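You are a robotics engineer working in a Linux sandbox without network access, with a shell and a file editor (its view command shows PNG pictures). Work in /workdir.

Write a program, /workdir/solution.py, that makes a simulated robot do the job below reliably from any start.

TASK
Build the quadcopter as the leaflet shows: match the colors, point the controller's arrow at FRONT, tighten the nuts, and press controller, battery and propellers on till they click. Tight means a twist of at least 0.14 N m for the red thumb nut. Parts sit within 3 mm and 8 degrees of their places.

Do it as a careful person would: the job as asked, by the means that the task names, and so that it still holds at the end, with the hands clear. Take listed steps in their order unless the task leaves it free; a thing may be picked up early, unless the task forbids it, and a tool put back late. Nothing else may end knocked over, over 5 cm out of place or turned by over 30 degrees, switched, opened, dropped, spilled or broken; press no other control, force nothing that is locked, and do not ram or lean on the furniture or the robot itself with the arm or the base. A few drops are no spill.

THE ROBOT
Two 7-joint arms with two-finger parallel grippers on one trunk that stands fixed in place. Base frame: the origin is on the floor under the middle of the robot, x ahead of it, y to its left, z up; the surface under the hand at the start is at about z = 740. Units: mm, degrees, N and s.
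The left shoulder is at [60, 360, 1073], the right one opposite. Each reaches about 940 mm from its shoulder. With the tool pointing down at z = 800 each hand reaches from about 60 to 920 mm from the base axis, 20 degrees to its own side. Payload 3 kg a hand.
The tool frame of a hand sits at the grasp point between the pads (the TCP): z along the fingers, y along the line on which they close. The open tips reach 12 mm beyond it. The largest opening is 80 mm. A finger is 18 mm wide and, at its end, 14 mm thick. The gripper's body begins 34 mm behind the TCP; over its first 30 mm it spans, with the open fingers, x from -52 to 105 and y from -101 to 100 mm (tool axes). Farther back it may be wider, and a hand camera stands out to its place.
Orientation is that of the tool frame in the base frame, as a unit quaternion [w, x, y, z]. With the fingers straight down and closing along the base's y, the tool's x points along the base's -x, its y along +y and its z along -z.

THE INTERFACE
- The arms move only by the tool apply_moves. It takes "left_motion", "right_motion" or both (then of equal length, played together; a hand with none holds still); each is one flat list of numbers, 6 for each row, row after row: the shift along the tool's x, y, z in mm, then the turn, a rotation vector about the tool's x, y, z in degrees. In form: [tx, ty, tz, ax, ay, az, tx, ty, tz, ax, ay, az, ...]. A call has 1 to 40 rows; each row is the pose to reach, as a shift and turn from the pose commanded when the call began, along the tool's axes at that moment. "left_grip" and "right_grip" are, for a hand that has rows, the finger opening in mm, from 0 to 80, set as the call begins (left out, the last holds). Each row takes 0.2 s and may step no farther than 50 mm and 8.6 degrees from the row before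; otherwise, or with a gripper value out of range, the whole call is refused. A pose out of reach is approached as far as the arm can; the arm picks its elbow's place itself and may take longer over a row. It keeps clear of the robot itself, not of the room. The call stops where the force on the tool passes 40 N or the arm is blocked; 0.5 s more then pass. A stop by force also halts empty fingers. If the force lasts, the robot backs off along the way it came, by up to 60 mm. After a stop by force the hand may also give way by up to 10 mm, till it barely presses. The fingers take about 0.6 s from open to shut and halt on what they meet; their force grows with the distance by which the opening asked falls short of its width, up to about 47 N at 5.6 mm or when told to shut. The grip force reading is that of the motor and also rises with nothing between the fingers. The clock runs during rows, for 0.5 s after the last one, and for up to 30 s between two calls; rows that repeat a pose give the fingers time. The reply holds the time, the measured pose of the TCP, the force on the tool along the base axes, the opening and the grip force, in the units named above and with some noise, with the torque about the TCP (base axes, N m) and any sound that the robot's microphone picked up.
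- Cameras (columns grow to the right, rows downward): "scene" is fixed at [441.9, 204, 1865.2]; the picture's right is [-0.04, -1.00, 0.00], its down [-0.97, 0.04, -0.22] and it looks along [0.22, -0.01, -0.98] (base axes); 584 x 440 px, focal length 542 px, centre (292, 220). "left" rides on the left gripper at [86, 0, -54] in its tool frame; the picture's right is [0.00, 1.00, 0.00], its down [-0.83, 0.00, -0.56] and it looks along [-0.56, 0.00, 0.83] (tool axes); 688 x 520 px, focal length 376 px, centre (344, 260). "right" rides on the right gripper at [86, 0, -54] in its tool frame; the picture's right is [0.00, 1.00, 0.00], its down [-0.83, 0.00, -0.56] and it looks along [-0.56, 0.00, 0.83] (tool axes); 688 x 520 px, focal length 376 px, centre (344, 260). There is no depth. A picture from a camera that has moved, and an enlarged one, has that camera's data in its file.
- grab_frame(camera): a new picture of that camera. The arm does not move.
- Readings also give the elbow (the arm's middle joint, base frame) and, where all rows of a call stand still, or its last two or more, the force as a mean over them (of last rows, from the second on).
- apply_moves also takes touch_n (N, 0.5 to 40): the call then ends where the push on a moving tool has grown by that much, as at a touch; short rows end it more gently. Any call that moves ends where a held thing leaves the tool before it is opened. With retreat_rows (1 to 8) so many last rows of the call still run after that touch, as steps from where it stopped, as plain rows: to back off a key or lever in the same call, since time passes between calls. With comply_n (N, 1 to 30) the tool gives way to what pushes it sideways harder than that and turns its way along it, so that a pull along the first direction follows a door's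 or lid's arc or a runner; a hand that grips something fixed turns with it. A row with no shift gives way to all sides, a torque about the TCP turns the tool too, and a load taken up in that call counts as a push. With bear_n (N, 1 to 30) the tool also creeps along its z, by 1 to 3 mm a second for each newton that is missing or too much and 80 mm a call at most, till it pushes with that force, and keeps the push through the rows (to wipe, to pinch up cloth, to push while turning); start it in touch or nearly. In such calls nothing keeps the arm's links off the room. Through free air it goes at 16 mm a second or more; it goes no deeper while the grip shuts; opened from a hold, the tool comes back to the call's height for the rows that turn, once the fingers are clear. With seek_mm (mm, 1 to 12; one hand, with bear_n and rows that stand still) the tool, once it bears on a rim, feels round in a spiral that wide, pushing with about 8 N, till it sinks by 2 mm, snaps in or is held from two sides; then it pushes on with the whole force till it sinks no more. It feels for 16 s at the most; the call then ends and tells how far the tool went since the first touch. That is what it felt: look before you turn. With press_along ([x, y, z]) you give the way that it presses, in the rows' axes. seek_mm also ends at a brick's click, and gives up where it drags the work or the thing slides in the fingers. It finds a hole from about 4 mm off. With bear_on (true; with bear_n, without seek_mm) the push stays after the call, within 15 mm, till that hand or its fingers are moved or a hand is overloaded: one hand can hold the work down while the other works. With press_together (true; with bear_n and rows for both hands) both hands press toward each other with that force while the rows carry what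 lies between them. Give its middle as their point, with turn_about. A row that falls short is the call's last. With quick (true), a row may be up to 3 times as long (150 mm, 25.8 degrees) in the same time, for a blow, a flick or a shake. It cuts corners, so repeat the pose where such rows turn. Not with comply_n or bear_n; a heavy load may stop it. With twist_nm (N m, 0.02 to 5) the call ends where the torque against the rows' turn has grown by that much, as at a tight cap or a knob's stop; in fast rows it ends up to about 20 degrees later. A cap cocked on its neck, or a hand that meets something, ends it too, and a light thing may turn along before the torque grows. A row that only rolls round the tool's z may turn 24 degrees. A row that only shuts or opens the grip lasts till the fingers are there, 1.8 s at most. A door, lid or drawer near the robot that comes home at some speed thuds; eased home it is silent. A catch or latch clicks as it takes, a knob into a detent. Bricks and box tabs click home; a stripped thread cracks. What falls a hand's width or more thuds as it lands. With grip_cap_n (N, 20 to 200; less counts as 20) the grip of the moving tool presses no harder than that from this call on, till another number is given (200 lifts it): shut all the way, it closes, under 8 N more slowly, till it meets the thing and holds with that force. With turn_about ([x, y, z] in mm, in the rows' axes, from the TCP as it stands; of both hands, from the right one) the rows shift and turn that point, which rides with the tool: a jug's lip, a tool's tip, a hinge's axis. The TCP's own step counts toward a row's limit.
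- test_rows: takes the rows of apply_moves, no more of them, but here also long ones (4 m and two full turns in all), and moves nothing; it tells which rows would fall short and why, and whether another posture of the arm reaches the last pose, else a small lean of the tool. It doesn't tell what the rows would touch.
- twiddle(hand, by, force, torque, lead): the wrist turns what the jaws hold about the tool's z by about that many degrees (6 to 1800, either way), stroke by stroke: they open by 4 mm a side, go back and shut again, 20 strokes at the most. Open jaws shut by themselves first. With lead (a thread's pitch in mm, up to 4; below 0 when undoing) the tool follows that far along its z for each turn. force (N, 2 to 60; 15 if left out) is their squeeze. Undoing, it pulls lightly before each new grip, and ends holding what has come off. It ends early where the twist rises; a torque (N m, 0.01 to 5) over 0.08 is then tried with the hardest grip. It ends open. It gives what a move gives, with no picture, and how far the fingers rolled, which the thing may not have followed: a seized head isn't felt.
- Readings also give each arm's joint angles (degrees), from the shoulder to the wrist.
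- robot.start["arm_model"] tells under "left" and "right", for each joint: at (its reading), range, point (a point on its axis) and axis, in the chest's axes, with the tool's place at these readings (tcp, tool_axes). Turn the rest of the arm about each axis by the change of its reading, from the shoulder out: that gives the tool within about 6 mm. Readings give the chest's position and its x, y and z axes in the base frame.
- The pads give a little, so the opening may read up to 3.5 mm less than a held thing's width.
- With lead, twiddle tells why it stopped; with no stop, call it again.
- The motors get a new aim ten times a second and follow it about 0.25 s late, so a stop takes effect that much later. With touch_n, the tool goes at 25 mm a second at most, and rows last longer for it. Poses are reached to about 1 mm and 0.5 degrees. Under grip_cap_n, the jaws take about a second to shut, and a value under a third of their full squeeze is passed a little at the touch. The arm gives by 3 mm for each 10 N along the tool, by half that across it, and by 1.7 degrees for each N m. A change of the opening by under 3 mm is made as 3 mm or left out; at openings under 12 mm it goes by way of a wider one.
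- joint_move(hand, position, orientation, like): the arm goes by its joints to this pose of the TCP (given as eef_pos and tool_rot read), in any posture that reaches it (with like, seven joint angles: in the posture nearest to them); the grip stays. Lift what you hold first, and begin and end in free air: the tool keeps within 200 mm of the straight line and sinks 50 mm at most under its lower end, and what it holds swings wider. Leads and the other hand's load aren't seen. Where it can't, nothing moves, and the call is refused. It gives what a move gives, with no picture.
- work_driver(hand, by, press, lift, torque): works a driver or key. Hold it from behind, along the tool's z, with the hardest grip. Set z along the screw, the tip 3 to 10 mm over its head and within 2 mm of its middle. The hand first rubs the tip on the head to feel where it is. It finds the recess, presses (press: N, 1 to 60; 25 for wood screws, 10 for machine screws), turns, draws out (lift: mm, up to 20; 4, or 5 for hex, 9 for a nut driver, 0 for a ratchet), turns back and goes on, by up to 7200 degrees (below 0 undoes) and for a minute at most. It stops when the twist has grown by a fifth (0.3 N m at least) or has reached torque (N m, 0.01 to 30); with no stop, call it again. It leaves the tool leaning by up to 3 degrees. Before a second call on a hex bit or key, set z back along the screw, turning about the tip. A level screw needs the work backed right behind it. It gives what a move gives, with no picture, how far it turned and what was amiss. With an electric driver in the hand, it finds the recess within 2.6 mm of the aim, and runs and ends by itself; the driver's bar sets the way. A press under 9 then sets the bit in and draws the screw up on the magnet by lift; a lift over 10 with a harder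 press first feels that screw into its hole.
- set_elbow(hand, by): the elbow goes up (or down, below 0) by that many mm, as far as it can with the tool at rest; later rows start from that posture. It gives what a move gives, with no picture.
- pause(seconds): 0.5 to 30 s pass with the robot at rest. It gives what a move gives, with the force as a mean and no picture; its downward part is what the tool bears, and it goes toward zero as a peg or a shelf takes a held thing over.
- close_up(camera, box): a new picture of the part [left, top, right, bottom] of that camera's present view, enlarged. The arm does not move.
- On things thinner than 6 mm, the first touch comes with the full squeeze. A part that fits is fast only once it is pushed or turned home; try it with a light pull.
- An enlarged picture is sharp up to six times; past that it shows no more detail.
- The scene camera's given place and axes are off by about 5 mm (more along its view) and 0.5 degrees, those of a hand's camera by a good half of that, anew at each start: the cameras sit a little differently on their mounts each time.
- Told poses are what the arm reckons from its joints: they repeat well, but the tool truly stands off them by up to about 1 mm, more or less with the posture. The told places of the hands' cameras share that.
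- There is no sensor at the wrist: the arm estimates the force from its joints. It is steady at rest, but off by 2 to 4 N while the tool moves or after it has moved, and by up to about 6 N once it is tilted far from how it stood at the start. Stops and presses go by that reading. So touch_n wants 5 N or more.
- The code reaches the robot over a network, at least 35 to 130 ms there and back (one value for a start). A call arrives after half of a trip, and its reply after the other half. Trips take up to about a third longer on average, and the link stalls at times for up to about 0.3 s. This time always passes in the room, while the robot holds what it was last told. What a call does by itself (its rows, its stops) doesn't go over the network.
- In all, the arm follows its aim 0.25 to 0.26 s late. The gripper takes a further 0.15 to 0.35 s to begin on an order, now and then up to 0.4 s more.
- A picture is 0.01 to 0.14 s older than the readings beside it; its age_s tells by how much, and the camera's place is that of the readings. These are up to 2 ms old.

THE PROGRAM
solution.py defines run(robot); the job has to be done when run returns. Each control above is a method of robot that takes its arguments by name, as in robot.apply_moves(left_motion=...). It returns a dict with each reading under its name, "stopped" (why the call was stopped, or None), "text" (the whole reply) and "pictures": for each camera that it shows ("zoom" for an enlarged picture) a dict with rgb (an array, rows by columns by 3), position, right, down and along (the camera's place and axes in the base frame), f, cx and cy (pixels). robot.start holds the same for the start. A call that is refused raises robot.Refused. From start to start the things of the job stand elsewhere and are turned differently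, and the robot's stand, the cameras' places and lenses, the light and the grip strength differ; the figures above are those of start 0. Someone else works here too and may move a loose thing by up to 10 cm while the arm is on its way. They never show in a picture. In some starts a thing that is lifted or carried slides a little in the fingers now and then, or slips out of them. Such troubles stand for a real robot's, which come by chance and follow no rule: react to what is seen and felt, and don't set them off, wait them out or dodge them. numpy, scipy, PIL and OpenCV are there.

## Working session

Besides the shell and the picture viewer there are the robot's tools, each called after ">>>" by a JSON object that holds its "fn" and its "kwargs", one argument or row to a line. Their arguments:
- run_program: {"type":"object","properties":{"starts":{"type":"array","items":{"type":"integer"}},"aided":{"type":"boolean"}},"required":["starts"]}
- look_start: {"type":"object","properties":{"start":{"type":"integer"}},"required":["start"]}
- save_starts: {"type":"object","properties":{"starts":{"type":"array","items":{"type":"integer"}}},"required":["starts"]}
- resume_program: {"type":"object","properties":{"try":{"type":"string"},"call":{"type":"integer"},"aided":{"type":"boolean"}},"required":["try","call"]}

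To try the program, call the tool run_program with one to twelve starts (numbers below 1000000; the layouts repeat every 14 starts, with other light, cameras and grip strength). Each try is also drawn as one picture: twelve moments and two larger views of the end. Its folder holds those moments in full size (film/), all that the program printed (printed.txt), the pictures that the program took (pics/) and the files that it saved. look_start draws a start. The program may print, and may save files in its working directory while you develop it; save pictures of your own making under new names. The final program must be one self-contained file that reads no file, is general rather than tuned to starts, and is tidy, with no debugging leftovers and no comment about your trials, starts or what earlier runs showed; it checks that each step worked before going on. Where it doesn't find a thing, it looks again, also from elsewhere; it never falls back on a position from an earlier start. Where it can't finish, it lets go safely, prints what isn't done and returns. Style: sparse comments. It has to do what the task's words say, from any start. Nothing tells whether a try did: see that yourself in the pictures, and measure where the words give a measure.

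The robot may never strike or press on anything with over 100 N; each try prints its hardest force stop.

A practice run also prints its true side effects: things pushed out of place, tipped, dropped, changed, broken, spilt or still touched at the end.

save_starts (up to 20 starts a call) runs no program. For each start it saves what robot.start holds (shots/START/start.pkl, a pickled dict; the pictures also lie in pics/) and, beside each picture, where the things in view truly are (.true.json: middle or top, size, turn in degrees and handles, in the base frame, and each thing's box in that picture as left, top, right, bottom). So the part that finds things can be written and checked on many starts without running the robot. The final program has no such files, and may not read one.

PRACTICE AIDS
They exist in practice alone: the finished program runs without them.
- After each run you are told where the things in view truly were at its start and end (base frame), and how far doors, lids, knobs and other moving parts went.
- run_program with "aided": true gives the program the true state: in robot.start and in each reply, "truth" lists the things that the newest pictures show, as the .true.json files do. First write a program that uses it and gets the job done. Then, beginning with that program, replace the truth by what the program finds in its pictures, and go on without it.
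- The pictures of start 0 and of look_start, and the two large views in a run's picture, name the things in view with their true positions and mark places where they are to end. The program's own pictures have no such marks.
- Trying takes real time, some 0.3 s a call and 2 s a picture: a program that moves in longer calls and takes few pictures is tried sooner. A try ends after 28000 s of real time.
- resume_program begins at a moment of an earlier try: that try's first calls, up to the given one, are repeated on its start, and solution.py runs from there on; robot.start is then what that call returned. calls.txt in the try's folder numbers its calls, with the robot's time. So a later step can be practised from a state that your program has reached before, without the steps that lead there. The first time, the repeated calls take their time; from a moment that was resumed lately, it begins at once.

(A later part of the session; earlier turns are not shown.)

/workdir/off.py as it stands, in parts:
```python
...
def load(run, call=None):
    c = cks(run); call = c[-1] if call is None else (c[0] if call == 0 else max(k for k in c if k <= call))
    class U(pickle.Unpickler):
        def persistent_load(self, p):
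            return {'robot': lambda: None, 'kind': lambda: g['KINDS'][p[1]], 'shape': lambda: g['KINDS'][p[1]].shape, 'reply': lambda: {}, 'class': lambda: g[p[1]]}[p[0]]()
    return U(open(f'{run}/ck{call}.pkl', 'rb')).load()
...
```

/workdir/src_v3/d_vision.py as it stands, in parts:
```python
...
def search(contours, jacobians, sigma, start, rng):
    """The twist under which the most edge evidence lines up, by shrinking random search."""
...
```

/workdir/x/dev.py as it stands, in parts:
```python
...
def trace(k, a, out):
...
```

View /workdir/v/a.png

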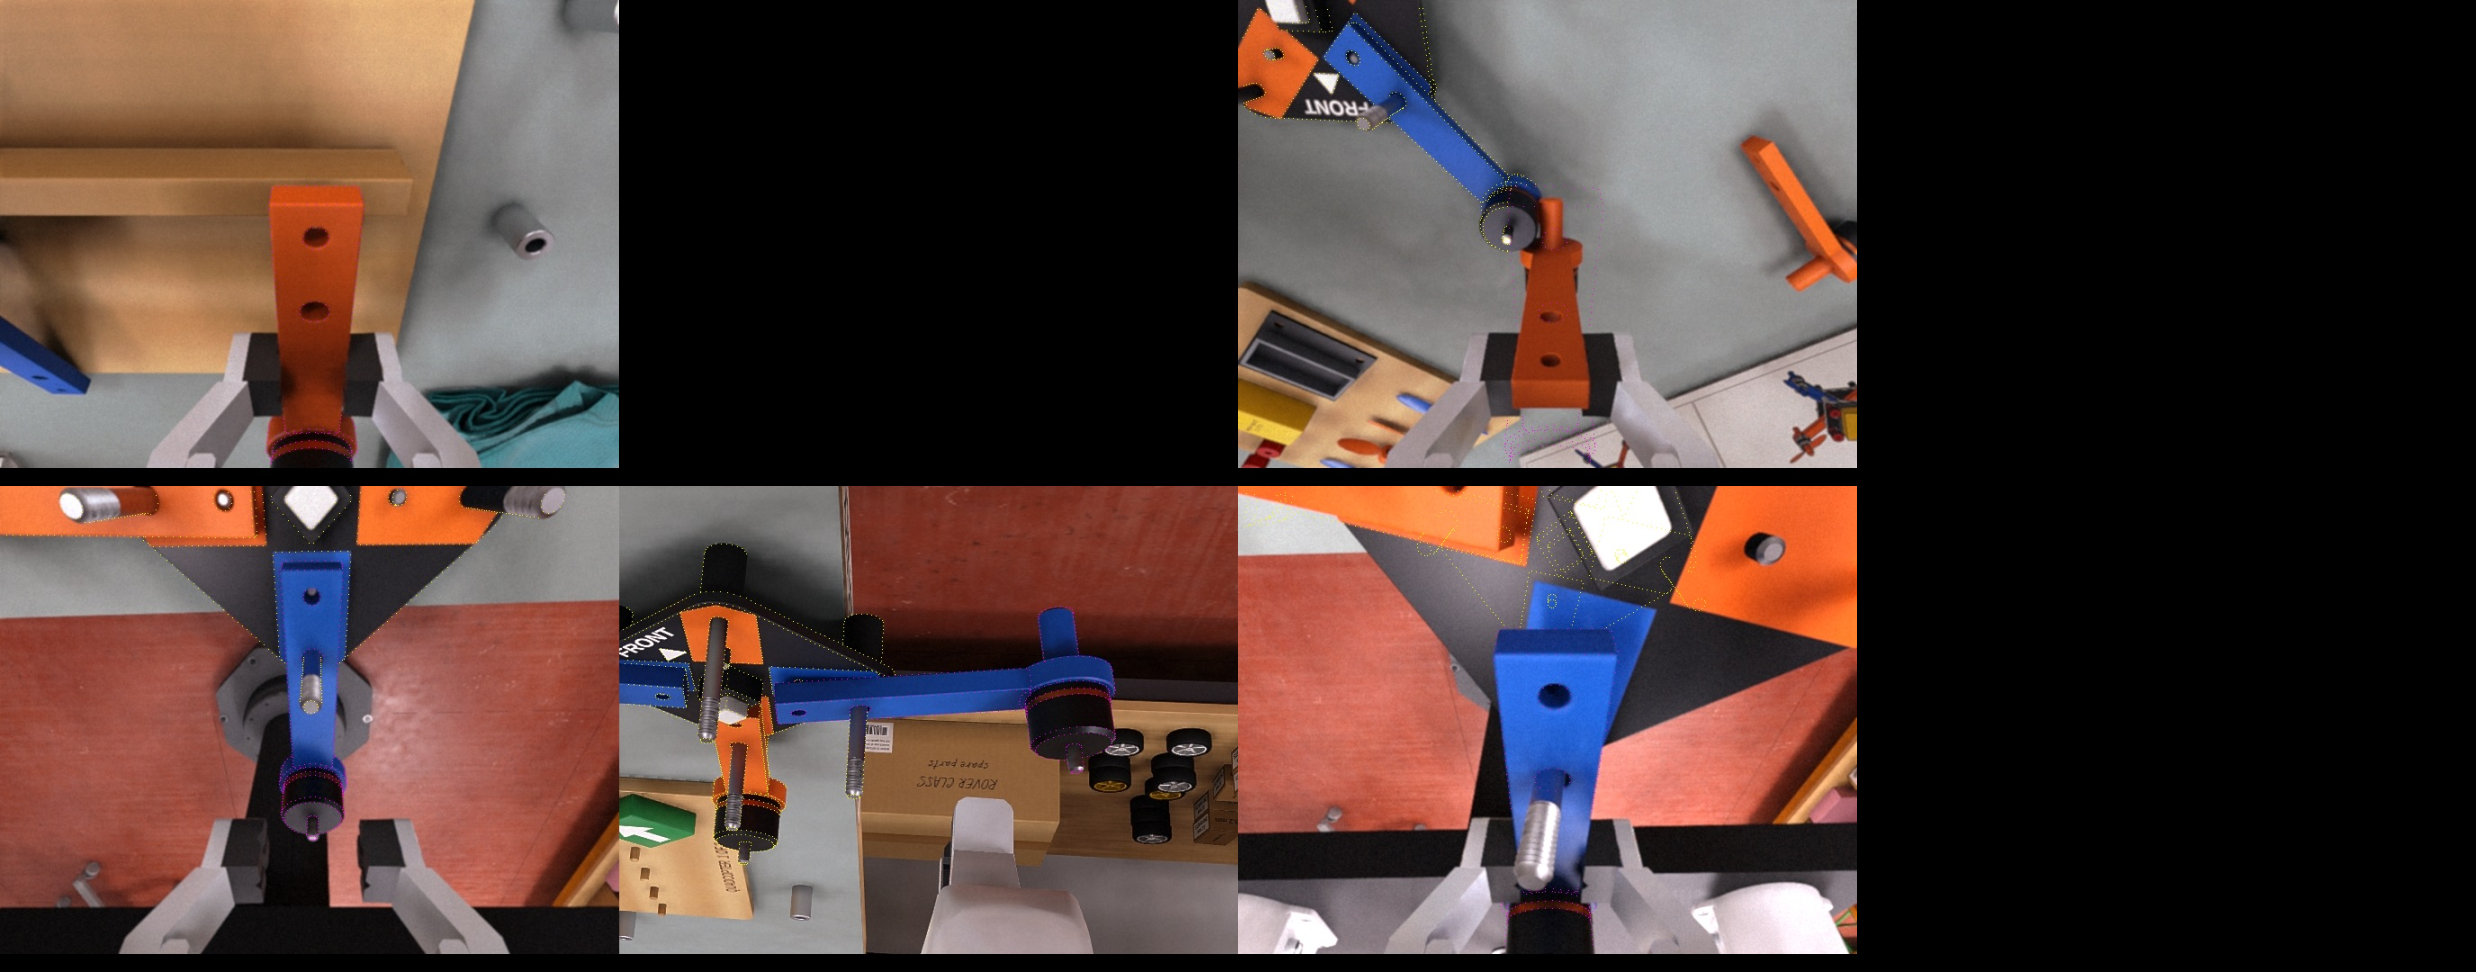

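```bash
cd /workdir && f(){ grep -v "out of reach, approached" runs/027_start$1/dev.txt | cut -c1-230 | grep -B$2 -A$3 TROUBLE; }; echo == 67; f 67 6 3 | head -40; echo == 62; f 62 5 3
```

```text
== 67
[446 686s 1020 c119]    test left (row 21: joint 1 at its end ; short by 7.0 mm and 1.0 degrees; another posture of the arm reaches the last pose)
[447 686s 1020 c119]    test left (row 21: joint 1 at its end ; short by 6.0 mm and 1.0 degrees; another posture of the arm reaches the last pose)
[448 686s 1020 c119]    test left (row 21: joint 1 at its end ; short by 6.0 mm and 1.0 degrees; another posture of the arm reaches the last pose)
[449 686s 1021 c119]    test left (row 11: joint 1, 7 at its end ; short by 8.0 mm and 3.0 degrees; another posture of the arm reaches the last pose)
[450 686s 1021 c119]    test left (row 11: joint 1, 7 at its end ; short by 7.0 mm and 3.0 degrees; another posture of the arm reaches the last pose)
[451 686s 1022 c119]    test left (row 11: joint 1, 7 at its end ; short by 6.0 mm and 3.0 degrees; another posture of the arm reaches the last pose)
[451 686s 1022 c119] TROUBLE the left hand does not reach its goal
[458 693s 1032 c119]   holds 0.84 [ 0.   0.  -0.   0.  -0.2  0. ]
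[460 696s 1037 c119]   put 0.8 [-0.5  0.7  2.8] 0
[496 760s 1097 c120]   reg [0.73, 0.75] [] [0.6 0.3 0.9 0.2 0.  0.1]
--
[519 795s 1143 c126]    test left (row 21: joint 1 at its end ; short by 7.0 mm and 2.0 degrees; another posture of the arm reaches the last pose)
[520 795s 1143 c126]    test left (row 21: joint 1 at its end ; short by 7.0 mm and 2.0 degrees; another posture of the arm reaches the last pose)
[521 795s 1144 c126]    test left (row 21: joint 1 at its end ; short by 7.0 mm and 2.0 degrees; another posture of the arm reaches the last pose)
[522 795s 1144 c126]    test left (row 11: joint 1, 7 at its end ; short by 13.0 mm and 6.0 degrees; another posture of the arm reaches the last pose)
[523 795s 1145 c126]    test left (row 11: joint 1, 7 at its end ; short by 9.0 mm and 5.0 degrees; another posture of the arm reaches the last pose)
[524 795s 1145 c126]    test left (row 11: joint 1, 7 at its end ; short by 9.0 mm and 5.0 degrees; another posture of the arm reaches the last pose)
[524 795s 1145 c126] TROUBLE the left hand does not reach its goal
[531 802s 1155 c126]   holds 0.82 [ 0.   0.1 -0.   0.  -0.2  0. ]
[533 806s 1160 c126]   put 0.9 [-1.2  0.1  3.4] 0
[572 855s 1207 c128]   reg [0.78, 0.73] [] [-0.8 -0.2 -0.3  0.1 -0.  -0. ]
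--
[594 886s 1249 c134]    test left (row 15: joint 1 at its end ; short by 9.0 mm and 1.0 degrees; another posture of the arm reaches the last pose)
[595 886s 1249 c134]    test left (row 15: joint 1 at its end ; short by 9.0 mm and 1.0 degrees; another posture of the arm reaches the last pose)
[596 886s 1250 c134]    test left (row 15: joint 1 at its end ; short by 9.0 mm and 1.0 degrees; another posture of the arm reaches the last pose)
[597 886s 1250 c134]    test left (row 16: joint 1, 7 at its end ; short by 3.0 mm and 1.0 degrees; another posture of the arm reaches the last pose)
[598 886s 1251 c134]    test left (row 17: joint 1, 7 at its end ; short by 21.0 mm and 12.0 degrees; another posture of the arm reaches the last pose)
[599 886s 1252 c134]    test left (row 17: joint 1, 7 at its end ; short by 21.0 mm and 12.0 degrees; another posture of the arm reaches the last pose)
[599 886s 1252 c134] TROUBLE the left hand does not reach its goal
[606 893s 1261 c134]   holds 0.79 [ 0.1  0.  -0.1  0.  -0.  -0. ]
[608 896s 1266 c134]   put 0.9 [-1.2 -0.1  2.2] 0
[646 942s 1312 c135]   reg [0.74, 0.74] [] [-0.1  0.1  0.1  0.1  0.  -0.1]
--
[668 975s 1355 c143]    test left (row 18: joint 1 at its end ; short by 9.0 mm and 2.0 degrees; another posture of the arm reaches the last pose)
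[669 975s 1355 c143]    test left (row 18: joint 1 at its end ; short by 8.0 mm and 2.0 degrees; another posture of the arm reaches the last pose)
[670 975s 1356 c143]    test left (row 18: joint 1 at its end ; short by 8.0 mm and 2.0 degrees; another posture of the arm reaches the last pose)
[671 975s 1356 c143]    test left (row 17: joint 7 at its end ; short by 23.0 mm and 12.0 degrees; another posture of the arm reaches the last pose)
[672 975s 1357 c143]    test left (row 17: joint 7 at its end ; short by 21.0 mm and 10.0 degrees; another posture of the arm reaches the last pose)
[673 975s 1357 c143]    test left (row 18: joint 7 at its end ; short by 26.0 mm and 13.0 degrees; another posture of the arm reaches the last pose)
[673 975s 1357 c143] TROUBLE the left hand does not reach its goal
== 62
[185 322s 521 c70]   in [ 0.41  0.7  -0.07 -0.05  0.04 -0.03] [-0.8  1.1  2.3]
[189 325s 526 c71]   reg [0.9, 0.83] [0.75, 0.84] [-0.2 -0.6  0.2  0.1  0.   0.1]
[189 325s 526 c71]   check 0.8 [-0.1 -0.2 -0.2] 0.5
[190 326s 535 c76] plan orange arm left 13.1 False [751. 224. 753.] 97 27.6 tilts 4 4
[199 350s 554 c77]   pick orange arm 0.71 [-0.1 -0.6 -0.9 -0.7 -0.1 -0.5]
[202 355s 558 c77] TROUBLE the fingers met something on their way to the orange arm
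[235 415s 615 c78]   reg [0.76, 0.74] [] [ 0.8  0.6  0.1 -0.1 -0.   0.1]
[235 415s 623 c86] survey [('orange a', 0.72, 97), ('spacer', 0.77, 91), ('nut', 0.62, 0)] []
[236 425s 637 c92] plan orange arm left 13.3 False [754. 222. 753.] 97 11.7 tilts 4 4
--
[656 1083s 1615 c165]   turn 282 282 -0.05 False 21.1 [-0.1 -1.1  1.1] [1.4 1.3 3.2]
[658 1091s 1663 c165]   turn 564 282 -0.05 False 20.9 [ 3.2  0.7 -1.7] [1.5 2.1 3.3]
[660 1098s 1698 c165]   turn 846 282 -0.05 False 21.1 [-1.2  2.  -1.3] [2.1 1.4 2.6]
[662 1106s 1736 c165]   turn 1128 282 -0.05 False 20.9 [-2.7  1.   0.5] [2.4 1.2 1.4]
[664 1115s 1779 c166]    said ['stopped in row 14 (left hand): the held thing left the tool; the commanded pose is now the measured one']
[664 1115s 1779 c166] TROUBLE the right hand was stopped: stopped in row 14 (right hand): the held thing left the tool; the commanded pose is now the measured one
[699 1158s 1842 c168] follow [11.4 -6.6  0.2  0.1  0.   8.6] 0.54
[699 1158s 1843 c168]   reg [0.66, 0.67] [] [11.  -6.6 -0.   0.2  0.1  8.3]
[699 1158s 1845 c170] survey [] []
[700 1163s 1848 c170] brace left -2.7 [False False  True False] [[ -0.37  -0.48  -0.79]
 [712.64 167.81 786.28]]
[707 1178s 1861 c171]   reg [0.53] [] [-0.9 -0.7  1.1  0.2  0.1 -1.4]
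[710 1184s 1868 c171]   grip 26.9 27.6 [ 0.1  0.7 -0.8 -0.3  0.1  0.2]
[716 1195s 1919 c172] follow [-90.4 127.7  -1.7   0.1  -0.3 -16.9] 0.1
[716 1195s 1919 c172] TROUBLE the frame is not where it was
[751 1243s 1987 c175]   reg [0.68, 0.7] [] [-1.3 -1.4 -0.4 -0.1 -0.2  0.9]
[751 1243s 1989 c176] survey [] []
[752 1248s 1992 c177] brace left -2.8 [False False  True False] [[ -0.39  -0.47  -0.79]
--
[775 1286s 2100 c178]    twist [ 0.04 -0.   -0.13 -0.01 -0.01  0.    0.03 -0.03]
[778 1295s 2148 c179]   turn 1410 282 -0.02 False 20.6 [0.2 0.2 0.7] [1.1 1.6 1.6]
[780 1303s 2189 c179]   turn 1692 282 -0.02 False 21.1 [ 0.9 -0.1 -0.3] [0.9 1.4 2. ]
[782 1310s 2231 c179]   turn 1974 282 -0.02 False 20.6 [ 0.2 -0.8  0.1] [3.2 0.9 2.5]
[784 1317s 2265 c179]    said ['stopped in row 9 (left hand): the held thing left the tool; the commanded pose is now the measured one']
[784 1317s 2265 c179] TROUBLE the right hand was stopped: stopped in row 9 (right hand): the held thing left the tool; the commanded pose is now the measured one
[823 1383s 2350 c181] follow [ 5.1 11.8 -0.1 -0.1  0.1 -4.9] 0.58
[823 1383s 2351 c182]   reg [0.66, 0.64] [] [ 5.2 11.9 -0.5 -0.   0.1 -5.4]
[823 1383s 2352 c183] survey [] []
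--
[833 1413s 2382 c185]   reg [0.53] [] [-1.2 -1.1  1.7 -0.2 -0.1 -0.2]
[836 1420s 2394 c185]   grip 26.9 27.6 [-0.3  0.5 -0.9  0.2  0.1  0.2]
[841 1430s 2444 c185]   reg [0.74] [0.54] [-0.4  0.4 -1.4  0.   0.  -0.8]
[849 1438s 2471 c185]    twist [-0.02 -0.09 -0.03 -0.   -0.11 -0.06 -0.05 -0.  ]
[852 1446s 2509 c185]    said ['stopped in row 9 (left hand): the held thing left the tool; the commanded pose is now the measured one']
[852 1446s 2509 c185] TROUBLE the right hand was stopped: stopped in row 9 (right hand): the held thing left the tool; the commanded pose is now the measured one
[887 1489s 2573 c188] follow [ 0.8 12.  -0.1  0.1 -0.  -5.5] 0.62
[887 1489s 2574 c188]   reg [0.62, 0.65] [] [ 0.7 12.1 -0.3  0.1  0.  -5.5]
[887 1489s 2576 c190] survey [] []
[888 1495s 2580 c191] brace left -2.1 [False False False  True] [[  0.41  -0.45  -0.8 ]
 [562.74 182.74 786.02]]
[898 1514s 2595 c191]   reg [0.7] [] [ 1.5 -0.9  1.5  0.1  0.   0.2]
[901 1521s 2603 c191]   grip 26.9 27.6 [-0.1  0.4 -0.4  0.1  0.1  0.4]
[905 1531s 2642 c192] TROUBLE the right hand was stopped: it fell short
[946 1588s 2716 c193]   reg [0.71, 0.66] [] [-1.3  1.  -1.3 -0.1 -0.1 -0.1]
[946 1588s 2718 c195] survey [] []
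[947 1592s 2721 c196] brace left -2.2 [False False  True False] [[ -0.45  -0.41  -0.79]
```

```bash
cd /workdir && R=runs/027_start62; sed -n '650,668p;776,788p;849,855p;901,908p' $R/trace.txt | cut -c1-250; grep -n "brace" -A1 $R/dev.txt | cut -c1-150
```

```text
650 1071.3 apply_moves {'right_motion': '1rows'} -> [599.3, 48.4, 873.1] yaw -171.9 lean [-0.2 -0.5] w 79.9 F [2.0, 1.8, -1.4] q [35, 36, 3, 98, -3, 47, -149] 
651 1072.2 apply_moves {'right_motion': '1rows'} -> [599.2, 48.6, 873.1] yaw -180.0 lean [-0.2 -0.5] w 79.9 F [0.1, -0.4, -0.8] q [36, 36, 1, 98, -2, 47, -142] 
652 1073.0 apply_moves {'right_motion': '1rows'} -> [599.2, 48.2, 873.2] yaw 172.2 lean [-0.3 -0.3] w 79.9 F [0.1, -0.1, 0.2] q [37, 36, 0, 98, -1, 47, -134] 
653 1073.8 apply_moves {'right_motion': '1rows'} -> [599.0, 48.4, 873.2] yaw 164.3 lean [-0.3 -0.3] w 79.9 F [0.5, -1.3, -1.6] q [38, 36, -1, 97, 0, 47, -127] 
654 1076.4 apply_moves {'right_motion': '10rows', 'right_grip': 32.0} -> [598.7, 49.0, 847.7] yaw -132.2 lean [ 0.1 -0.3] w 32.4 F [0.5, -1.3, 0.2] q [28, 39, 10, 97, -9, 44, -185] 
655 1079.1 apply_moves {'right_motion': '10rows', 'touch_n': 7.0} -> [598.0, 49.4, 817.2] yaw -131.7 lean [0.3 0.2] w 32.4 F [0.8, 1.4, 0.0] q [28, 42, 10, 97, -10, 42, -185] 
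656 1082.7 apply_moves {'right_motion': '14rows', 'right_grip': 0.0} -> [599.2, 48.7, 817.3] yaw -54.3 lean [-0.2  0.2] w 21.1 F [-0.1, -1.1, 1.1] q [71, 51, -41, 94, 41, 51, 68] 
657 1086.5 apply_moves {'right_motion': '14rows', 'right_grip': 32.0} -> [598.5, 50.1, 816.6] yaw -131.4 lean [-0.3 -0.4] w 31.9 F [1.2, 0.6, 0.1] q [30, 42, 9, 97, -10, 42, -185] 
658 1091.1 apply_moves {'right_motion': '14rows', 'right_grip': 0.0} -> [598.4, 48.7, 817.4] yaw -54.4 lean [-0.   0.4] w 20.9 F [3.2, 0.7, -1.7] q [72, 52, -41, 94, 42, 51, 68] 
659 1094.7 apply_moves {'right_motion': '14rows', 'right_grip': 32.0} -> [599.1, 49.6, 818.4] yaw -131.7 lean [ 0.2 -0.3] w 31.7 F [3.0, 0.2, 0.3] q [29, 42, 9, 97, -9, 42, -186] 
660 1098.5 apply_moves {'right_motion': '14rows', 'right_grip': 0.0} -> [598.5, 49.0, 818.0] yaw -54.5 lean [-0.1  0.1] w 21.1 F [-1.2, 2.0, -1.3] q [72, 52, -41, 94, 42, 51, 68] 
661 1102.4 apply_moves {'right_motion': '14rows', 'right_grip': 32.0} -> [599.2, 49.2, 817.1] yaw -131.6 lean [0.2 0.2] w 32.2 F [1.9, 0.3, -0.4] q [28, 42, 10, 96, -10, 42, -185] 
662 1106.0 apply_moves {'right_motion': '14rows', 'right_grip': 0.0} -> [598.6, 48.8, 816.7] yaw -54.4 lean [-0.2  0.2] w 20.9 F [-2.7, 1.0, 0.5] q [72, 52, -41, 94, 42, 51, 68] 
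663 1110.6 apply_moves {'right_motion': '14rows', 'right_grip': 32.0} -> [598.5, 49.3, 816.7] yaw -131.9 lean [ 0.  -0.6] w 31.7 F [1.7, 0.3, -0.5] q [29, 42, 9, 97, -10, 42, -185] 
664 1114.7 apply_moves {'right_motion': '14rows', 'right_grip': 0.0} -> [598.2, 50.7, 818.4] yaw -38.1 lean [0.4 0.4] w 0.0 F [0.0, 1.2, -0.9] q [70, 50, -39, 94, 40, 50, 53] stopped in row 14 (right hand): the held thing left the tool; the commanded
665 1115.8 pause {'seconds': 0.5}
666 1116.8 apply_moves {'right_motion': '1rows', 'right_grip': 11.0} -> [598.2, 50.2, 818.1] yaw -37.8 lean [0.4 0.4] w 11.0 F [0.6, 0.3, -1.0] q [70, 50, -39, 94, 40, 50, 52] 
667 1118.4 apply_moves {'right_motion': '5rows'} -> [598.0, 50.1, 872.9] yaw -37.8 lean [0.4 0.4] w 11.0 F [0.8, -0.5, -0.4] q [72, 45, -41, 95, 36, 54, 54] 
668 1119.5 pause {'seconds': 0.5}
776 1288.8 apply_moves {'right_motion': '10rows', 'right_grip': 32.0} -> [610.7, 35.4, 847.2] yaw -132.0 lean [0.1 0.2] w 32.4 F [2.2, 0.3, 0.5] q [50, 40, -17, 96, 15, 46, -202] 
777 1291.3 apply_moves {'right_motion': '9rows', 'touch_n': 7.0} -> [612.0, 35.5, 817.2] yaw -132.0 lean [-0.  -0.3] w 32.4 F [0.7, 0.9, 1.7] q [50, 43, -16, 96, 16, 43, -202] 
778 1295.0 apply_moves {'right_motion': '14rows', 'right_grip': 0.0} -> [610.4, 35.9, 816.9] yaw -54.0 lean [0.  0.3] w 20.6 F [0.2, 0.2, 0.7] q [81, 62, -57, 92, 59, 60, 59] 
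779 1298.8 apply_moves {'right_motion': '14rows', 'right_grip': 32.0} -> [611.6, 35.5, 817.6] yaw -131.6 lean [-0.4 -0.3] w 31.7 F [1.8, -0.7, -2.0] q [50, 43, -16, 96, 15, 43, -202] 
780 1302.6 apply_moves {'right_motion': '14rows', 'right_grip': 0.0} -> [610.9, 35.5, 817.5] yaw -54.7 lean [0.2 0.2] w 21.1 F [0.9, -0.1, -0.3] q [81, 62, -57, 92, 60, 60, 60] 
781 1306.4 apply_moves {'right_motion': '14rows', 'right_grip': 32.0} -> [611.3, 35.1, 817.5] yaw -131.5 lean [ 0.3 -0.1] w 31.9 F [1.3, 0.1, -1.8] q [49, 43, -16, 96, 16, 43, -202] 
782 1310.3 apply_moves {'right_motion': '14rows', 'right_grip': 0.0} -> [611.0, 34.5, 817.9] yaw -54.5 lean [-0.1  0.1] w 20.6 F [0.2, -0.8, 0.1] q [81, 63, -58, 92, 60, 60, 59] 
783 1313.9 apply_moves {'right_motion': '14rows', 'right_grip': 32.0} -> [611.3, 36.9, 817.0] yaw -131.4 lean [-0.2 -0.1] w 31.7 F [0.2, 1.4, -2.3] q [50, 43, -16, 95, 16, 44, -202] 
784 1317.3 apply_moves {'right_motion': '9rows', 'right_grip': 0.0} -> [610.4, 29.5, 816.4] yaw 71.0 lean [-0.3  0.4] w 0.0 F [-0.5, -2.7, 0.7] q [71, 52, -42, 94, 43, 51, -60] stopped in row 9 (right hand): the held thing left the tool; the commande
785 1318.5 pause {'seconds': 0.5}
786 1319.7 apply_moves {'right_motion': '1rows', 'right_grip': 11.0} -> [610.3, 29.6, 816.4] yaw 71.0 lean [-0.3  0.4] w 11.0 F [0.0, -1.5, 0.3] q [71, 52, -42, 94, 43, 51, -60] 
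787 1321.3 apply_moves {'right_motion': '5rows'} -> [610.4, 30.0, 871.3] yaw 71.0 lean [-0.3  0.4] w 11.0 F [0.7, 1.2, -1.2] q [72, 46, -45, 95, 38, 55, -58] 
788 1322.4 pause {'seconds': 0.5}
849 1437.5 apply_moves {'right_motion': '1rows'} -> [610.5, 49.9, 874.0] yaw 164.0 lean [ 0.2 -0.3] w 79.9 F [0.8, -1.1, -1.5] q [35, 37, 2, 95, -1, 48, -126] 
850 1440.1 apply_moves {'right_motion': '10rows', 'right_grip': 32.0} -> [609.1, 50.7, 847.4] yaw -131.8 lean [-0.  -0.3] w 32.4 F [2.1, 1.6, 1.1] q [26, 40, 13, 94, -12, 46, -184] 
851 1442.7 apply_moves {'right_motion': '10rows', 'touch_n': 7.0} -> [609.0, 50.7, 817.0] yaw -132.4 lean [0.1 0.4] w 32.4 F [1.2, 1.1, 2.3] q [27, 44, 11, 94, -11, 44, -185] 
852 1445.8 apply_moves {'right_motion': '9rows', 'right_grip': 0.0} -> [608.6, 44.5, 817.1] yaw 74.2 lean [-0.4  0.4] w 0.0 F [-0.6, 0.0, 0.9] q [52, 44, -18, 94, 17, 45, -48] stopped in row 9 (right hand): the held thing left the tool; the commanded
853 1447.0 pause {'seconds': 0.5}
854 1448.2 apply_moves {'right_motion': '1rows', 'right_grip': 11.0} -> [607.7, 44.8, 815.4] yaw 74.4 lean [-0.4  0.3] w 11.0 F [-1.5, 1.2, 0.5] q [52, 44, -18, 94, 17, 45, -48] 
855 1449.8 apply_moves {'right_motion': '5rows'} -> [608.0, 44.7, 871.0] yaw 74.4 lean [-0.4  0.3] w 11.0 F [1.1, 1.4, 0.0] q [52, 39, -19, 95, 15, 49, -47] 
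901 1521.2 apply_moves {'left_motion': '1rows', 'left_grip': 0.0} -> [564.6, 182.4, 788.0] yaw -48.6 lean [-27.8 -24.7] w 26.9 F [1.9, 1.8, 2.4] q [-10, 33, 30, 124, 129, 7, -164] 
902 1521.2 test_rows {'right_motion': '20rows'}
903 1527.8 apply_moves {'right_motion': '29rows', 'right_grip': 80.0} -> [619.2, -78.9, 920.5] yaw 169.7 lean [ 0. -0.] w 79.9 F [-0.7, 0.8, -0.1] q [154, -42, -119, 107, -44, 58, -116] 
904 1530.1 apply_moves {'right_motion': '13rows'} -> [659.8, 24.3, 884.6] yaw -147.0 lean [-0.3 -0.3] w 79.9 F [-0.6, 1.0, -0.6] q [164, -86, -91, 82, -87, 89, -148] 
905 1531.2 pause {'seconds': 0.5}
906 1532.3 pause {'seconds': 0.5}
907 1533.2 apply_moves {'right_motion': '1rows', 'right_grip': 80.0} -> [659.6, 24.6, 885.0] yaw -147.0 lean [-0.3 -0.3] w 79.9 F [-0.7, 1.0, -0.6] q [164, -86, -91, 82, -86, 89, -148] 
908 1534.6 apply_moves {'right_motion': '5rows'} -> [659.8, 23.2, 918.2] yaw -147.0 lean [-0.2 -0.4] w 79.9 F [-0.1, -1.2, -1.1] q [164, -81, -92, 81, -82, 89, -148] 
229:[628 1033s 1471 c164] brace left -2.8 [False False  True False] [[ -0.43  -0.43  -0.79]
230- [714.02 164.08 785.81]]
--
246:[700 1163s 1848 c170] brace left -2.7 [False False  True False] [[ -0.37  -0.48  -0.79]
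247- [712.64 167.81 786.28]]
--
255:[752 1248s 1992 c177] brace left -2.8 [False False  True False] [[ -0.39  -0.47  -0.79]
256- [713.98 163.08 787.04]]
--
271:[824 1389s 2356 c184] brace left -2.8 [False False  True False] [[ -0.43  -0.44  -0.79]
272- [724.21 168.45 785.7 ]]
--
285:[888 1495s 2580 c191] brace left -2.1 [False False False  True] [[  0.41  -0.45  -0.8 ]
286- [562.74 182.74 786.02]]
--
299:[947 1592s 2721 c196] brace left -2.2 [False False  True False] [[ -0.45  -0.41  -0.79]
300- [729.75 173.26 785.6 ]]
--
308:[995 1671s 3023 c198] brace left -2.1 [False False  True] [[  0.4   -0.45  -0.79]
309- [562.12 183.23 786.08]]
--
324:[1053 1797s 3596 c200] brace right -1.7 [False  True] [[ -0.09   0.6   -0.79]
325- [711.6    0.28 788.52]]
--
342:[1121 1928s 4125 c202] brace right -2.0 [ True] [[  0.26   0.66  -0.71]
343- [547.23  17.48 789.4 ]]
```

```bash
cd /workdir && R=runs/027_start67; grep -v "out of reach, approached" $R/dev.txt | cut -c1-200 | awk -F'[[ ]' '$2>=400 && $2<=452'; awk '$1>=405 && $1<=462' $R/trace.txt | grep -v "test_rows\|grab_frame\|close_up" | cut -c1-230
```

```text
[400 635s 944 c115]   pick spacer 0.85 [-0.2  1.2 -0.   0.  -0.  -0. ]
[403 642s 948 c115]   grip 11.8 12.9 [-0.3 -0.2  0.2  0.1 -0.3  0. ]
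[405 643s 951 c115]   holds 0.89 [ 0.6  0.5 -0.3  0.2 -0.6  0. ]
[411 650s 961 c116]   reg [0.76] [0.77] [ 0.3  0.3 -0.3 -0.2  0.1 -0.2]
[411 650s 961 c116]   hold [-0.2  0.   0.2 -0.   0.1 -0. ]
[417 654s 970 c116]   reg [0.78, 0.8] [0.72, 0.82] [-0.5  0.1  0.   0.  -0.  -0. ]
[417 654s 970 c116]   hold [-0.2  0.   0.1 -0.  -0.   0. ]
[421 660s 984 c116]   in [ 0.14 -0.17 -0.16 -0.03  0.08  0.  ] [-1.9  1.8  5.4]
[425 664s 992 c117]   reg [0.76, 0.78] [0.63, 0.86] [ 0.   0.3  0.3  0.  -0.1 -0. ]
[425 664s 992 c117]   check 0.76 [-0.2 -0.2 -0.3] 0.1
[426 666s 994 c118] plan spacer left 0.8 True [680. 464. 758.] 0 12.9 tilts 0 0
[432 674s 1001 c118]   pick spacer 0.93 [ 0.3  0.1 -0.   0.  -0.  -0. ]
[435 680s 1006 c118]   grip 12.2 12.9 [-0.4 -0.  -0.3 -0.1 -0.1 -0.2]
[437 682s 1009 c118]   holds 0.83 [-0.2  0.5 -0.2  0.2 -0.3 -0. ]
[439 683s 1012 c119]    test left (row 21: joint 1 at its end ; short by 6.0 mm and 1.0 degrees; another posture of the arm reaches the last pose)
[440 683s 1012 c119]    test left (row 21: joint 1 at its end ; short by 6.0 mm and 1.0 degrees; another posture of the arm reaches the last pose)
[441 683s 1013 c119]    test left (row 21: joint 1 at its end ; short by 6.0 mm and 1.0 degrees; another posture of the arm reaches the last pose)
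[442 683s 1013 c119]    test left (row 11: joint 1, 7 at its end ; short by 19.0 mm and 9.0 degrees; another posture of the arm reaches the last pose)
[443 683s 1014 c119]    test left (row 11: joint 1, 7 at its end ; short by 17.0 mm and 8.0 degrees; another posture of the arm reaches the last pose)
[444 683s 1014 c119]    test left (row 11: joint 1, 7 at its end ; short by 17.0 mm and 8.0 degrees; another posture of the arm reaches the last pose)
[446 686s 1020 c119]    test left (row 21: joint 1 at its end ; short by 7.0 mm and 1.0 degrees; another posture of the arm reaches the last pose)
[447 686s 1020 c119]    test left (row 21: joint 1 at its end ; short by 6.0 mm and 1.0 degrees; another posture of the arm reaches the last pose)
[448 686s 1020 c119]    test left (row 21: joint 1 at its end ; short by 6.0 mm and 1.0 degrees; another posture of the arm reaches the last pose)
[449 686s 1021 c119]    test left (row 11: joint 1, 7 at its end ; short by 8.0 mm and 3.0 degrees; another posture of the arm reaches the last pose)
[450 686s 1021 c119]    test left (row 11: joint 1, 7 at its end ; short by 7.0 mm and 3.0 degrees; another posture of the arm reaches the last pose)
[451 686s 1022 c119]    test left (row 11: joint 1, 7 at its end ; short by 6.0 mm and 3.0 degrees; another posture of the arm reaches the last pose)
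[451 686s 1022 c119] TROUBLE the left hand does not reach its goal
406 644.3 set_elbow {'hand': 'left', 'by': 250} -> [740.8, 499.0, 784.0] yaw -2.9 lean [ 0.1 -0.1] w 11.8 F [-0.4, -0.5, 0.1] q [147, -52, -154, 89, -29, 45, 2] 
408 648.6 apply_moves {'left_motion': '18rows'} -> [658.6, 30.8, 849.9] yaw -74.9 lean [-0.   0.3] w 11.8 F [0.0, 1.2, 0.1] q [163, -61, -120, 91, -57, 63, -17] 
409 649.5 set_elbow {'hand': 'left', 'by': 250} -> [658.7, 30.9, 849.9] yaw -74.9 lean [-0.   0.3] w 11.8 F [0.1, 1.1, 0.1] q [163, -61, -120, 91, -57, 63, -17] 
412 651.0 set_elbow {'hand': 'left', 'by': 250} -> [658.7, 30.9, 849.9] yaw -74.9 lean [-0.   0.3] w 11.8 F [0.0, 1.2, 0.1] q [163, -61, -120, 91, -57, 63, -17] 
414 652.7 apply_moves {'left_motion': '5rows'} -> [658.2, 31.2, 836.1] yaw -74.9 lean [-0.   0.3] w 11.8 F [-1.4, 0.3, 0.5] q [164, -62, -121, 91, -58, 62, -16] 
415 653.6 set_elbow {'hand': 'left', 'by': 250} -> [658.2, 31.2, 836.2] yaw -74.9 lean [-0.   0.3] w 11.8 F [-1.4, 0.3, 0.5] q [164, -62, -121, 91, -58, 62, -16] 
418 655.5 apply_moves {'left_motion': '2rows'} -> [658.7, 30.8, 832.4] yaw -74.9 lean [-0.   0.3] w 11.8 F [-1.5, 0.5, 0.8] q [164, -62, -122, 91, -58, 62, -16] 
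419 656.4 apply_moves {'left_motion': '2rows'} -> [658.7, 31.0, 829.0] yaw -74.9 lean [ 0.2 -0.3] w 11.8 F [-0.8, 0.5, 0.5] q [164, -62, -122, 91, -59, 62, -16] 
420 657.8 apply_moves {'left_motion': '4rows', 'touch_n': 6} -> [658.2, 30.4, 822.5] yaw -74.9 lean [0.1 0.2] w 11.8 F [-0.6, 0.9, 0.5] q [164, -63, -122, 91, -59, 62, -16] 
421 660.4 apply_moves {'left_motion': '10rows', 'touch_n': 7.0} -> [658.3, 30.7, 793.7] yaw -74.9 lean [0.  0.3] w 11.8 F [-1.9, 1.8, 5.4] q [164, -68, -122, 90, -64, 61, -15] 
422 662.0 apply_moves {'left_motion': '1rows', 'left_grip': 22.8} -> [658.2, 30.8, 793.6] yaw -74.9 lean [0.  0.3] w 22.8 F [-0.4, 0.6, 1.0] q [164, -68, -122, 90, -64, 62, -15] 
423 663.6 apply_moves {'left_motion': '5rows'} -> [658.9, 31.7, 846.3] yaw -74.8 lean [0.  0.3] w 22.8 F [0.2, -0.3, -0.1] q [162, -64, -118, 91, -61, 65, -15] 
426 665.6 pause {'seconds': 0.5}
427 667.6 set_elbow {'hand': 'left', 'by': 250} -> [658.7, 31.4, 846.1] yaw -74.9 lean [0.  0.3] w 22.8 F [-0.1, -0.1, 0.3] q [163, -62, -120, 91, -59, 64, -16] 
429 672.3 apply_moves {'left_motion': '17rows', 'left_grip': 80.0} -> [681.0, 463.6, 823.7] yaw -29.8 lean [-0.2  0.3] w 80.2 F [-1.3, -1.2, 0.3] q [122, -53, -126, 105, -54, 53, -8] 
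430 673.9 set_elbow {'hand': 'left', 'by': 250} -> [681.4, 463.1, 823.3] yaw -29.8 lean [-0.3  0.3] w 80.2 F [-0.2, -0.4, 0.8] q [155, -36, -164, 108, -15, 38, -30] 
433 675.9 apply_moves {'left_motion': '3rows', 'left_grip': 22.9} -> [679.5, 464.4, 814.5] yaw -29.3 lean [-0.  -0.1] w 23.2 F [-0.2, -0.2, 0.6] q [152, -37, -161, 109, -18, 37, -27] 
434 678.9 apply_moves {'left_motion': '12rows', 'touch_n': 7.0} -> [681.2, 463.1, 770.4] yaw -29.3 lean [ 0.1 -0.1] w 23.2 F [-0.5, -0.7, 0.3] q [138, -48, -146, 105, -41, 40, -14] 
435 680.1 apply_moves {'left_motion': '1rows', 'left_grip': 0.0} -> [680.6, 463.5, 770.0] yaw -29.3 lean [ 0.1 -0.1] w 12.2 F [-0.7, -0.6, 0.2] q [138, -48, -146, 105, -41, 40, -14] 
436 681.5 apply_moves {'left_motion': '4rows'} -> [680.5, 463.0, 791.9] yaw -29.3 lean [ 0.1 -0.1] w 12.2 F [-1.6, 0.0, -1.3] q [134, -47, -142, 106, -42, 42, -13] 
438 683.0 set_elbow {'hand': 'left', 'by': 250} -> [680.8, 462.6, 792.2] yaw -29.3 lean [ 0.1 -0.1] w 12.2 F [-0.4, -0.1, 0.4] q [153, -40, -162, 108, -20, 36, -26] 
445 685.9 apply_moves {'left_motion': '9rows'} -> [681.1, 463.2, 999.3] yaw -29.3 lean [ 0. -0.] w 12.2 F [-0.8, 0.5, -0.1] q [126, -26, -130, 105, -23, 60, -24] 
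452 687.7 pause {'seconds': 0.5}
453 688.8 set_elbow {'hand': 'left', 'by': 250} -> [681.0, 463.0, 999.3] yaw -29.3 lean [ 0.1 -0.1] w 12.2 F [-0.5, 0.3, -0.3] q [134, -23, -140, 105, -17, 58, -28] 
455 691.5 apply_moves {'left_motion': '10rows'} -> [679.8, 463.2, 792.4] yaw -29.7 lean [0.1 0.4] w 12.2 F [-0.2, 0.0, 0.6] q [134, -47, -141, 106, -43, 43, -13] 
456 692.9 set_elbow {'hand': 'left', 'by': 250} -> [680.1, 463.2, 793.2] yaw -29.8 lean [0.1 0.4] w 12.2 F [0.0, -0.4, 0.4] q [153, -40, -162, 108, -20, 36, -26] 
459 694.1 apply_moves {'left_motion': '2rows'} -> [679.8, 463.1, 783.8] yaw -29.2 lean [0.1 0.4] w 12.2 F [-0.9, 0.1, -0.1] q [153, -41, -162, 107, -20, 36, -26] 
460 696.0 apply_moves {'left_motion': '6rows', 'touch_n': 5} -> [681.4, 462.8, 770.0] yaw -29.7 lean [-0.2  0.3] w 12.2 F [-0.5, 0.7, 2.8] q [145, -45, -154, 106, -31, 37, -19] 
461 697.0 apply_moves {'left_motion': '1rows', 'left_grip': 23.2} -> [681.1, 462.7, 768.7] yaw -29.7 lean [-0.2  0.3] w 23.2 F [-1.0, 0.3, 0.9] q [145, -45, -154, 106, -32, 37, -19] 
462 698.6 apply_moves {'left_motion': '5rows'} -> [681.0, 462.9, 824.1] yaw -29.7 lean [-0.2  0.6] w 23.2 F [-0.3, 0.4, -1.0] q [135, -42, -142, 107, -36, 44, -17] 
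```

```bash
cd /workdir && cat > t32.py <<'E'
import re,sys,glob
for d in sorted(glob.glob('runs/027_*')):
    last={}
    for l in open(d+'/trace.txt'):
        m=re.search(r"-> (\[.*?\]) yaw (\S+).* q (\[.*?\])",l)
        if not m: continue
        h='L' if "'left" in l.split('->')[0] else 'R'
        q=eval(m[3]); f=(q[1]<0 and abs(q[0])>75)
        if h in last and last[h][0]!=f: print(d[-2:],h,l.split()[0],l.split()[2],'flip' if f else 'back',last[h][1],last[h][2][:3],'->',m[1],q[:3])
        last[h]=(f,m[1],q)
E
python3 t32.py; python3 - <<'E'
import pickle
s=pickle.load(open('/workdir/shots/0/start.pkl','rb'))
print(s['arm_model']['left']['range'])
E
```

```text
58 R 78 apply_moves flip [470.2, -479.9, 1059.8] [29, -27, -42] -> [640.6, -236.9, 947.2] [120, -36, -111]
58 R 100 apply_moves back [640.6, -237.4, 947.3] [153, -17, -145] -> [470.3, -479.6, 1060.1] [117, 28, -136]
58 R 111 apply_moves flip [470.3, -479.6, 1060.1] [117, 28, -136] -> [640.3, -237.9, 947.3] [136, -22, -127]
58 R 159 apply_moves back [640.2, -237.8, 946.3] [144, -19, -136] -> [469.6, -479.7, 1060.0] [118, 27, -138]
58 R 196 apply_moves flip [469.6, -479.7, 1060.0] [118, 27, -138] -> [640.9, -237.8, 947.0] [136, -22, -128]
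58 R 377 joint_move back [667.5, -67.1, 1000.9] [154, -52, -108] -> [573.3, -135.2, 1022.9] [25, 5, -2]
62 R 80 apply_moves flip [471.2, -480.8, 1061.0] [28, -26, -41] -> [578.9, -221.4, 951.0] [108, -29, -99]
62 R 129 apply_moves back [579.0, -221.5, 951.4] [134, -9, -124] -> [470.7, -480.5, 1059.5] [110, 31, -131]
62 R 170 apply_moves flip [470.9, -480.6, 1059.9] [126, 24, -145] -> [580.1, -222.5, 950.7] [138, -9, -128]
62 R 192 apply_moves back [580.1, -222.5, 950.7] [138, -9, -128] -> [470.6, -480.4, 1059.1] [115, 29, -134]
62 R 223 apply_moves flip [470.5, -480.5, 1058.8] [138, 22, -155] -> [656.3, -476.1, 1058.1] [109, -3, -122]
62 R 227 apply_moves back [656.3, -476.1, 1058.1] [109, -3, -122] -> [655.2, -338.7, 1058.8] [115, 4, -113]
62 R 228 apply_moves flip [655.2, -338.7, 1058.8] [115, 4, -113] -> [655.4, -225.0, 1058.0] [126, -9, -108]
62 R 239 apply_moves back [651.8, -24.6, 1058.2] [164, -24, -124] -> [470.6, -480.4, 1059.7] [47, -38, -57]
62 R 875 apply_moves flip [471.1, -480.0, 1060.3] [30, -28, -43] -> [710.2, -534.3, 1065.9] [98, -32, -106]
62 R 891 apply_moves back [708.5, -126.3, 1066.0] [161, -19, -137] -> [484.6, -458.2, 1059.6] [113, 30, -130]
62 R 903 apply_moves flip [469.4, -480.1, 1059.5] [127, 25, -145] -> [619.2, -78.9, 920.5] [154, -42, -119]
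62 R 919 apply_moves back [511.5, -374.9, 1037.8] [84, -63, -70] -> [469.9, -480.3, 1059.8] [64, -62, -65]
64 R 801 apply_moves flip [470.7, -480.1, 1060.3] [-161, 24, 146] -> [588.4, -71.1, 921.7] [-114, -25, 141]
64 R 889 apply_moves back [630.4, 69.9, 872.7] [-124, -45, 156] -> [500.5, -372.0, 1022.9] [-70, -35, 64]
64 R 890 apply_moves flip [500.5, -372.0, 1022.9] [-70, -35, 64] -> [469.9, -479.5, 1060.9] [-82, -41, 58]
64 R 891 set_elbow back [469.9, -479.5, 1060.9] [-82, -41, 58] -> [470.0, -480.3, 1060.4] [-36, -21, 19]
67 L 294 apply_moves flip [468.2, 480.2, 1057.4] [31, -28, -44] -> [648.1, 303.8, 952.6] [114, -39, -111]
67 L 476 apply_moves back [650.3, 114.6, 1060.3] [153, -11, -126] -> [654.3, 324.7, 1059.9] [122, 2, -118]
67 L 481 apply_moves flip [654.7, 468.1, 1060.0] [112, 0, -122] -> [655.1, 585.9, 1061.1] [112, -10, -136]
67 L 698 apply_moves back [650.2, 114.0, 1059.3] [154, -11, -127] -> [655.0, 324.2, 1060.3] [124, 2, -120]
67 L 703 apply_moves flip [655.0, 467.5, 1060.2] [114, 0, -123] -> [655.2, 586.7, 1060.4] [112, -10, -136]
67 L 921 apply_moves back [729.0, 413.9, 933.8] [151, -33, -152] -> [469.9, 480.6, 1060.7] [120, 27, -140]
[[-164.0, 164.0], [-99.0, 99.0], [-164.0, 164.0], [6.0, 174.0], [-164.0, 164.0], [-33.0, 179.0], [-209.0, 119.0]]
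```

```bash
cd /workdir && f(){ grep -v "out of reach, approached" runs/027_start$1/dev.txt | cut -c1-200 | grep -B$2 -A$3 TROUBLE; }; for s in 56 64 68; do echo == $s; f $s 3 4; done
```

```text
== 56
[271 435s 708 c90] plan spacer left 0.8 True [676. 394. 757.] 0 12.9 tilts 0 0
[275 443s 715 c91]   pick spacer 0.96 [ 1.4  1.1 -0.1  0.   0.   0. ]
[278 449s 720 c91]   grip 0.0 12.9 [ 0.3  0.1 -0.1 -0.1 -0.2 -0.2]
[278 449s 720 c91] TROUBLE the spacer is not in the fingers as it should be
[311 510s 783 c92]   reg [0.76, 0.75] [] [-0.6 -0.8 -0.   0.   0.2  0.1]
[311 510s 787 c96] survey [] []
[312 516s 794 c99] plan spacer left 0.8 True [678. 449. 757.] 0 12.9 tilts 0 0
[317 526s 802 c99]   pick spacer 0.84 [ 1.1  0.8 -0.   0.   0.   0. ]
--
[832 1414s 3806 c143]   grip 33.6 33.6 [ 0.6  0.3 -0.   0.   0.3  0.1]
[834 1415s 3808 c143]   holds 0.74 [ 0.2  0.2  0.1 -0.  -0.3 -0.3]
[838 1423s 3817 c144]    said ['stopped in row 6 (left hand): the held thing left the tool; the commanded pose is now the measured one']
[838 1423s 3817 c144] TROUBLE the battery slipped out of the fingers
[870 1466s 3856 c146]   reg [0.74, 0.73] [] [-0.2 -1.7 -0.7 -0.   0.   0.4]
[870 1466s 3859 c149] survey [] []
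[871 1471s 3863 c149] plan battery right 0.2 True [ 632. -181.  759.] 0 33.6 tilts 0 0
[877 1482s 3872 c149]   pick battery 0.95 [ 0.9  0.2  0.1 -0.   0.  -0.1]
== 64
[614 916s 1923 c122]   turn 846 282 0.13 False 20.9 [0.4 0.4 0.2] [-0.4 -1.4  1.4]
[616 923s 1959 c122]   turn 1128 282 0.13 False 20.9 [-0.4 -2.4  5.9] [-0.5 -1.3  0.6]
[618 932s 2005 c122]   turn 1410 282 0.13 False 0.0 [-0.1  0.6  1.2] [-1.3  0.4  1.7]
[618 932s 2005 c122] TROUBLE a nut is not in the fingers as it should be
[656 994s 2089 c125] follow [-12.8  15.6   1.1  -0.    0.2 -10.7] 0.78
[656 994s 2090 c125]   reg [0.79, 0.65] [] [-12.6  15.5   1.5  -0.    0.1 -10.8]
[656 994s 2092 c127] survey [] []
[657 1000s 2097 c128] brace right -1.8 [False  True False] [[ -0.05   0.61  -0.79]
== 68
[386 626s 989 c137] plan spacer left 18.1 False [612. 471. 747.] 89 19.6 tilts 26 7
[391 655s 1011 c138]   pick spacer 0.53 [ 1.4 -0.3 -1.5 -0.1 -0.4  0. ]
[394 660s 1016 c138]   grip 11.9 19.6 [ 0.4 -0.7 -0.5  0.  -0.4  0.4]
[394 660s 1016 c138] TROUBLE the spacer is not in the fingers as it should be
[429 724s 1080 c139]   reg [0.73, 0.76] [] [ 0.4 -1.4  0.3 -0.   0.   0.1]
[429 724s 1085 c144] survey [] []
[430 731s 1090 c145] plan spacer left 1.1 True [614. 472. 750.] 0 12.9 tilts 7 7
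[435 743s 1101 c145]   pick spacer 0.89 [-1.   0.4  0.1 -0.   0.  -0. ]
--
[987 1708s 4211 c220]   grip 13.2 13.7 [-0.  -0.7 -0.1  0.1  0.2 -0. ]
[989 1710s 4213 c220]   holds 0.86 [-0.1  0.2 -0.2  0.   0.  -0. ]
[991 1712s 4215 c220]    said ['stopped in row 4 (left hand): the held thing left the tool; the commanded pose is now the measured one']
[991 1712s 4215 c220] TROUBLE the blue propeller slipped out of the fingers
[1020 1744s 4248 c222]   reg [0.76, 0.72] [] [-1.4  0.2 -0.5 -0.1  0.2  0.1]
[1020 1744s 4253 c227] survey [('blue pro', 0.6, 88)] []
[1028 1767s 4273 c229] examine blue propeller [ 790. -397.  755.] [(array([ 790., -397.,  755.]), 0.54, 89)]
[1029 1770s 4275 c229] plan blue propeller right 1.6 True [ 795. -199.  756.] 0 13.7 tilts 0 0
```

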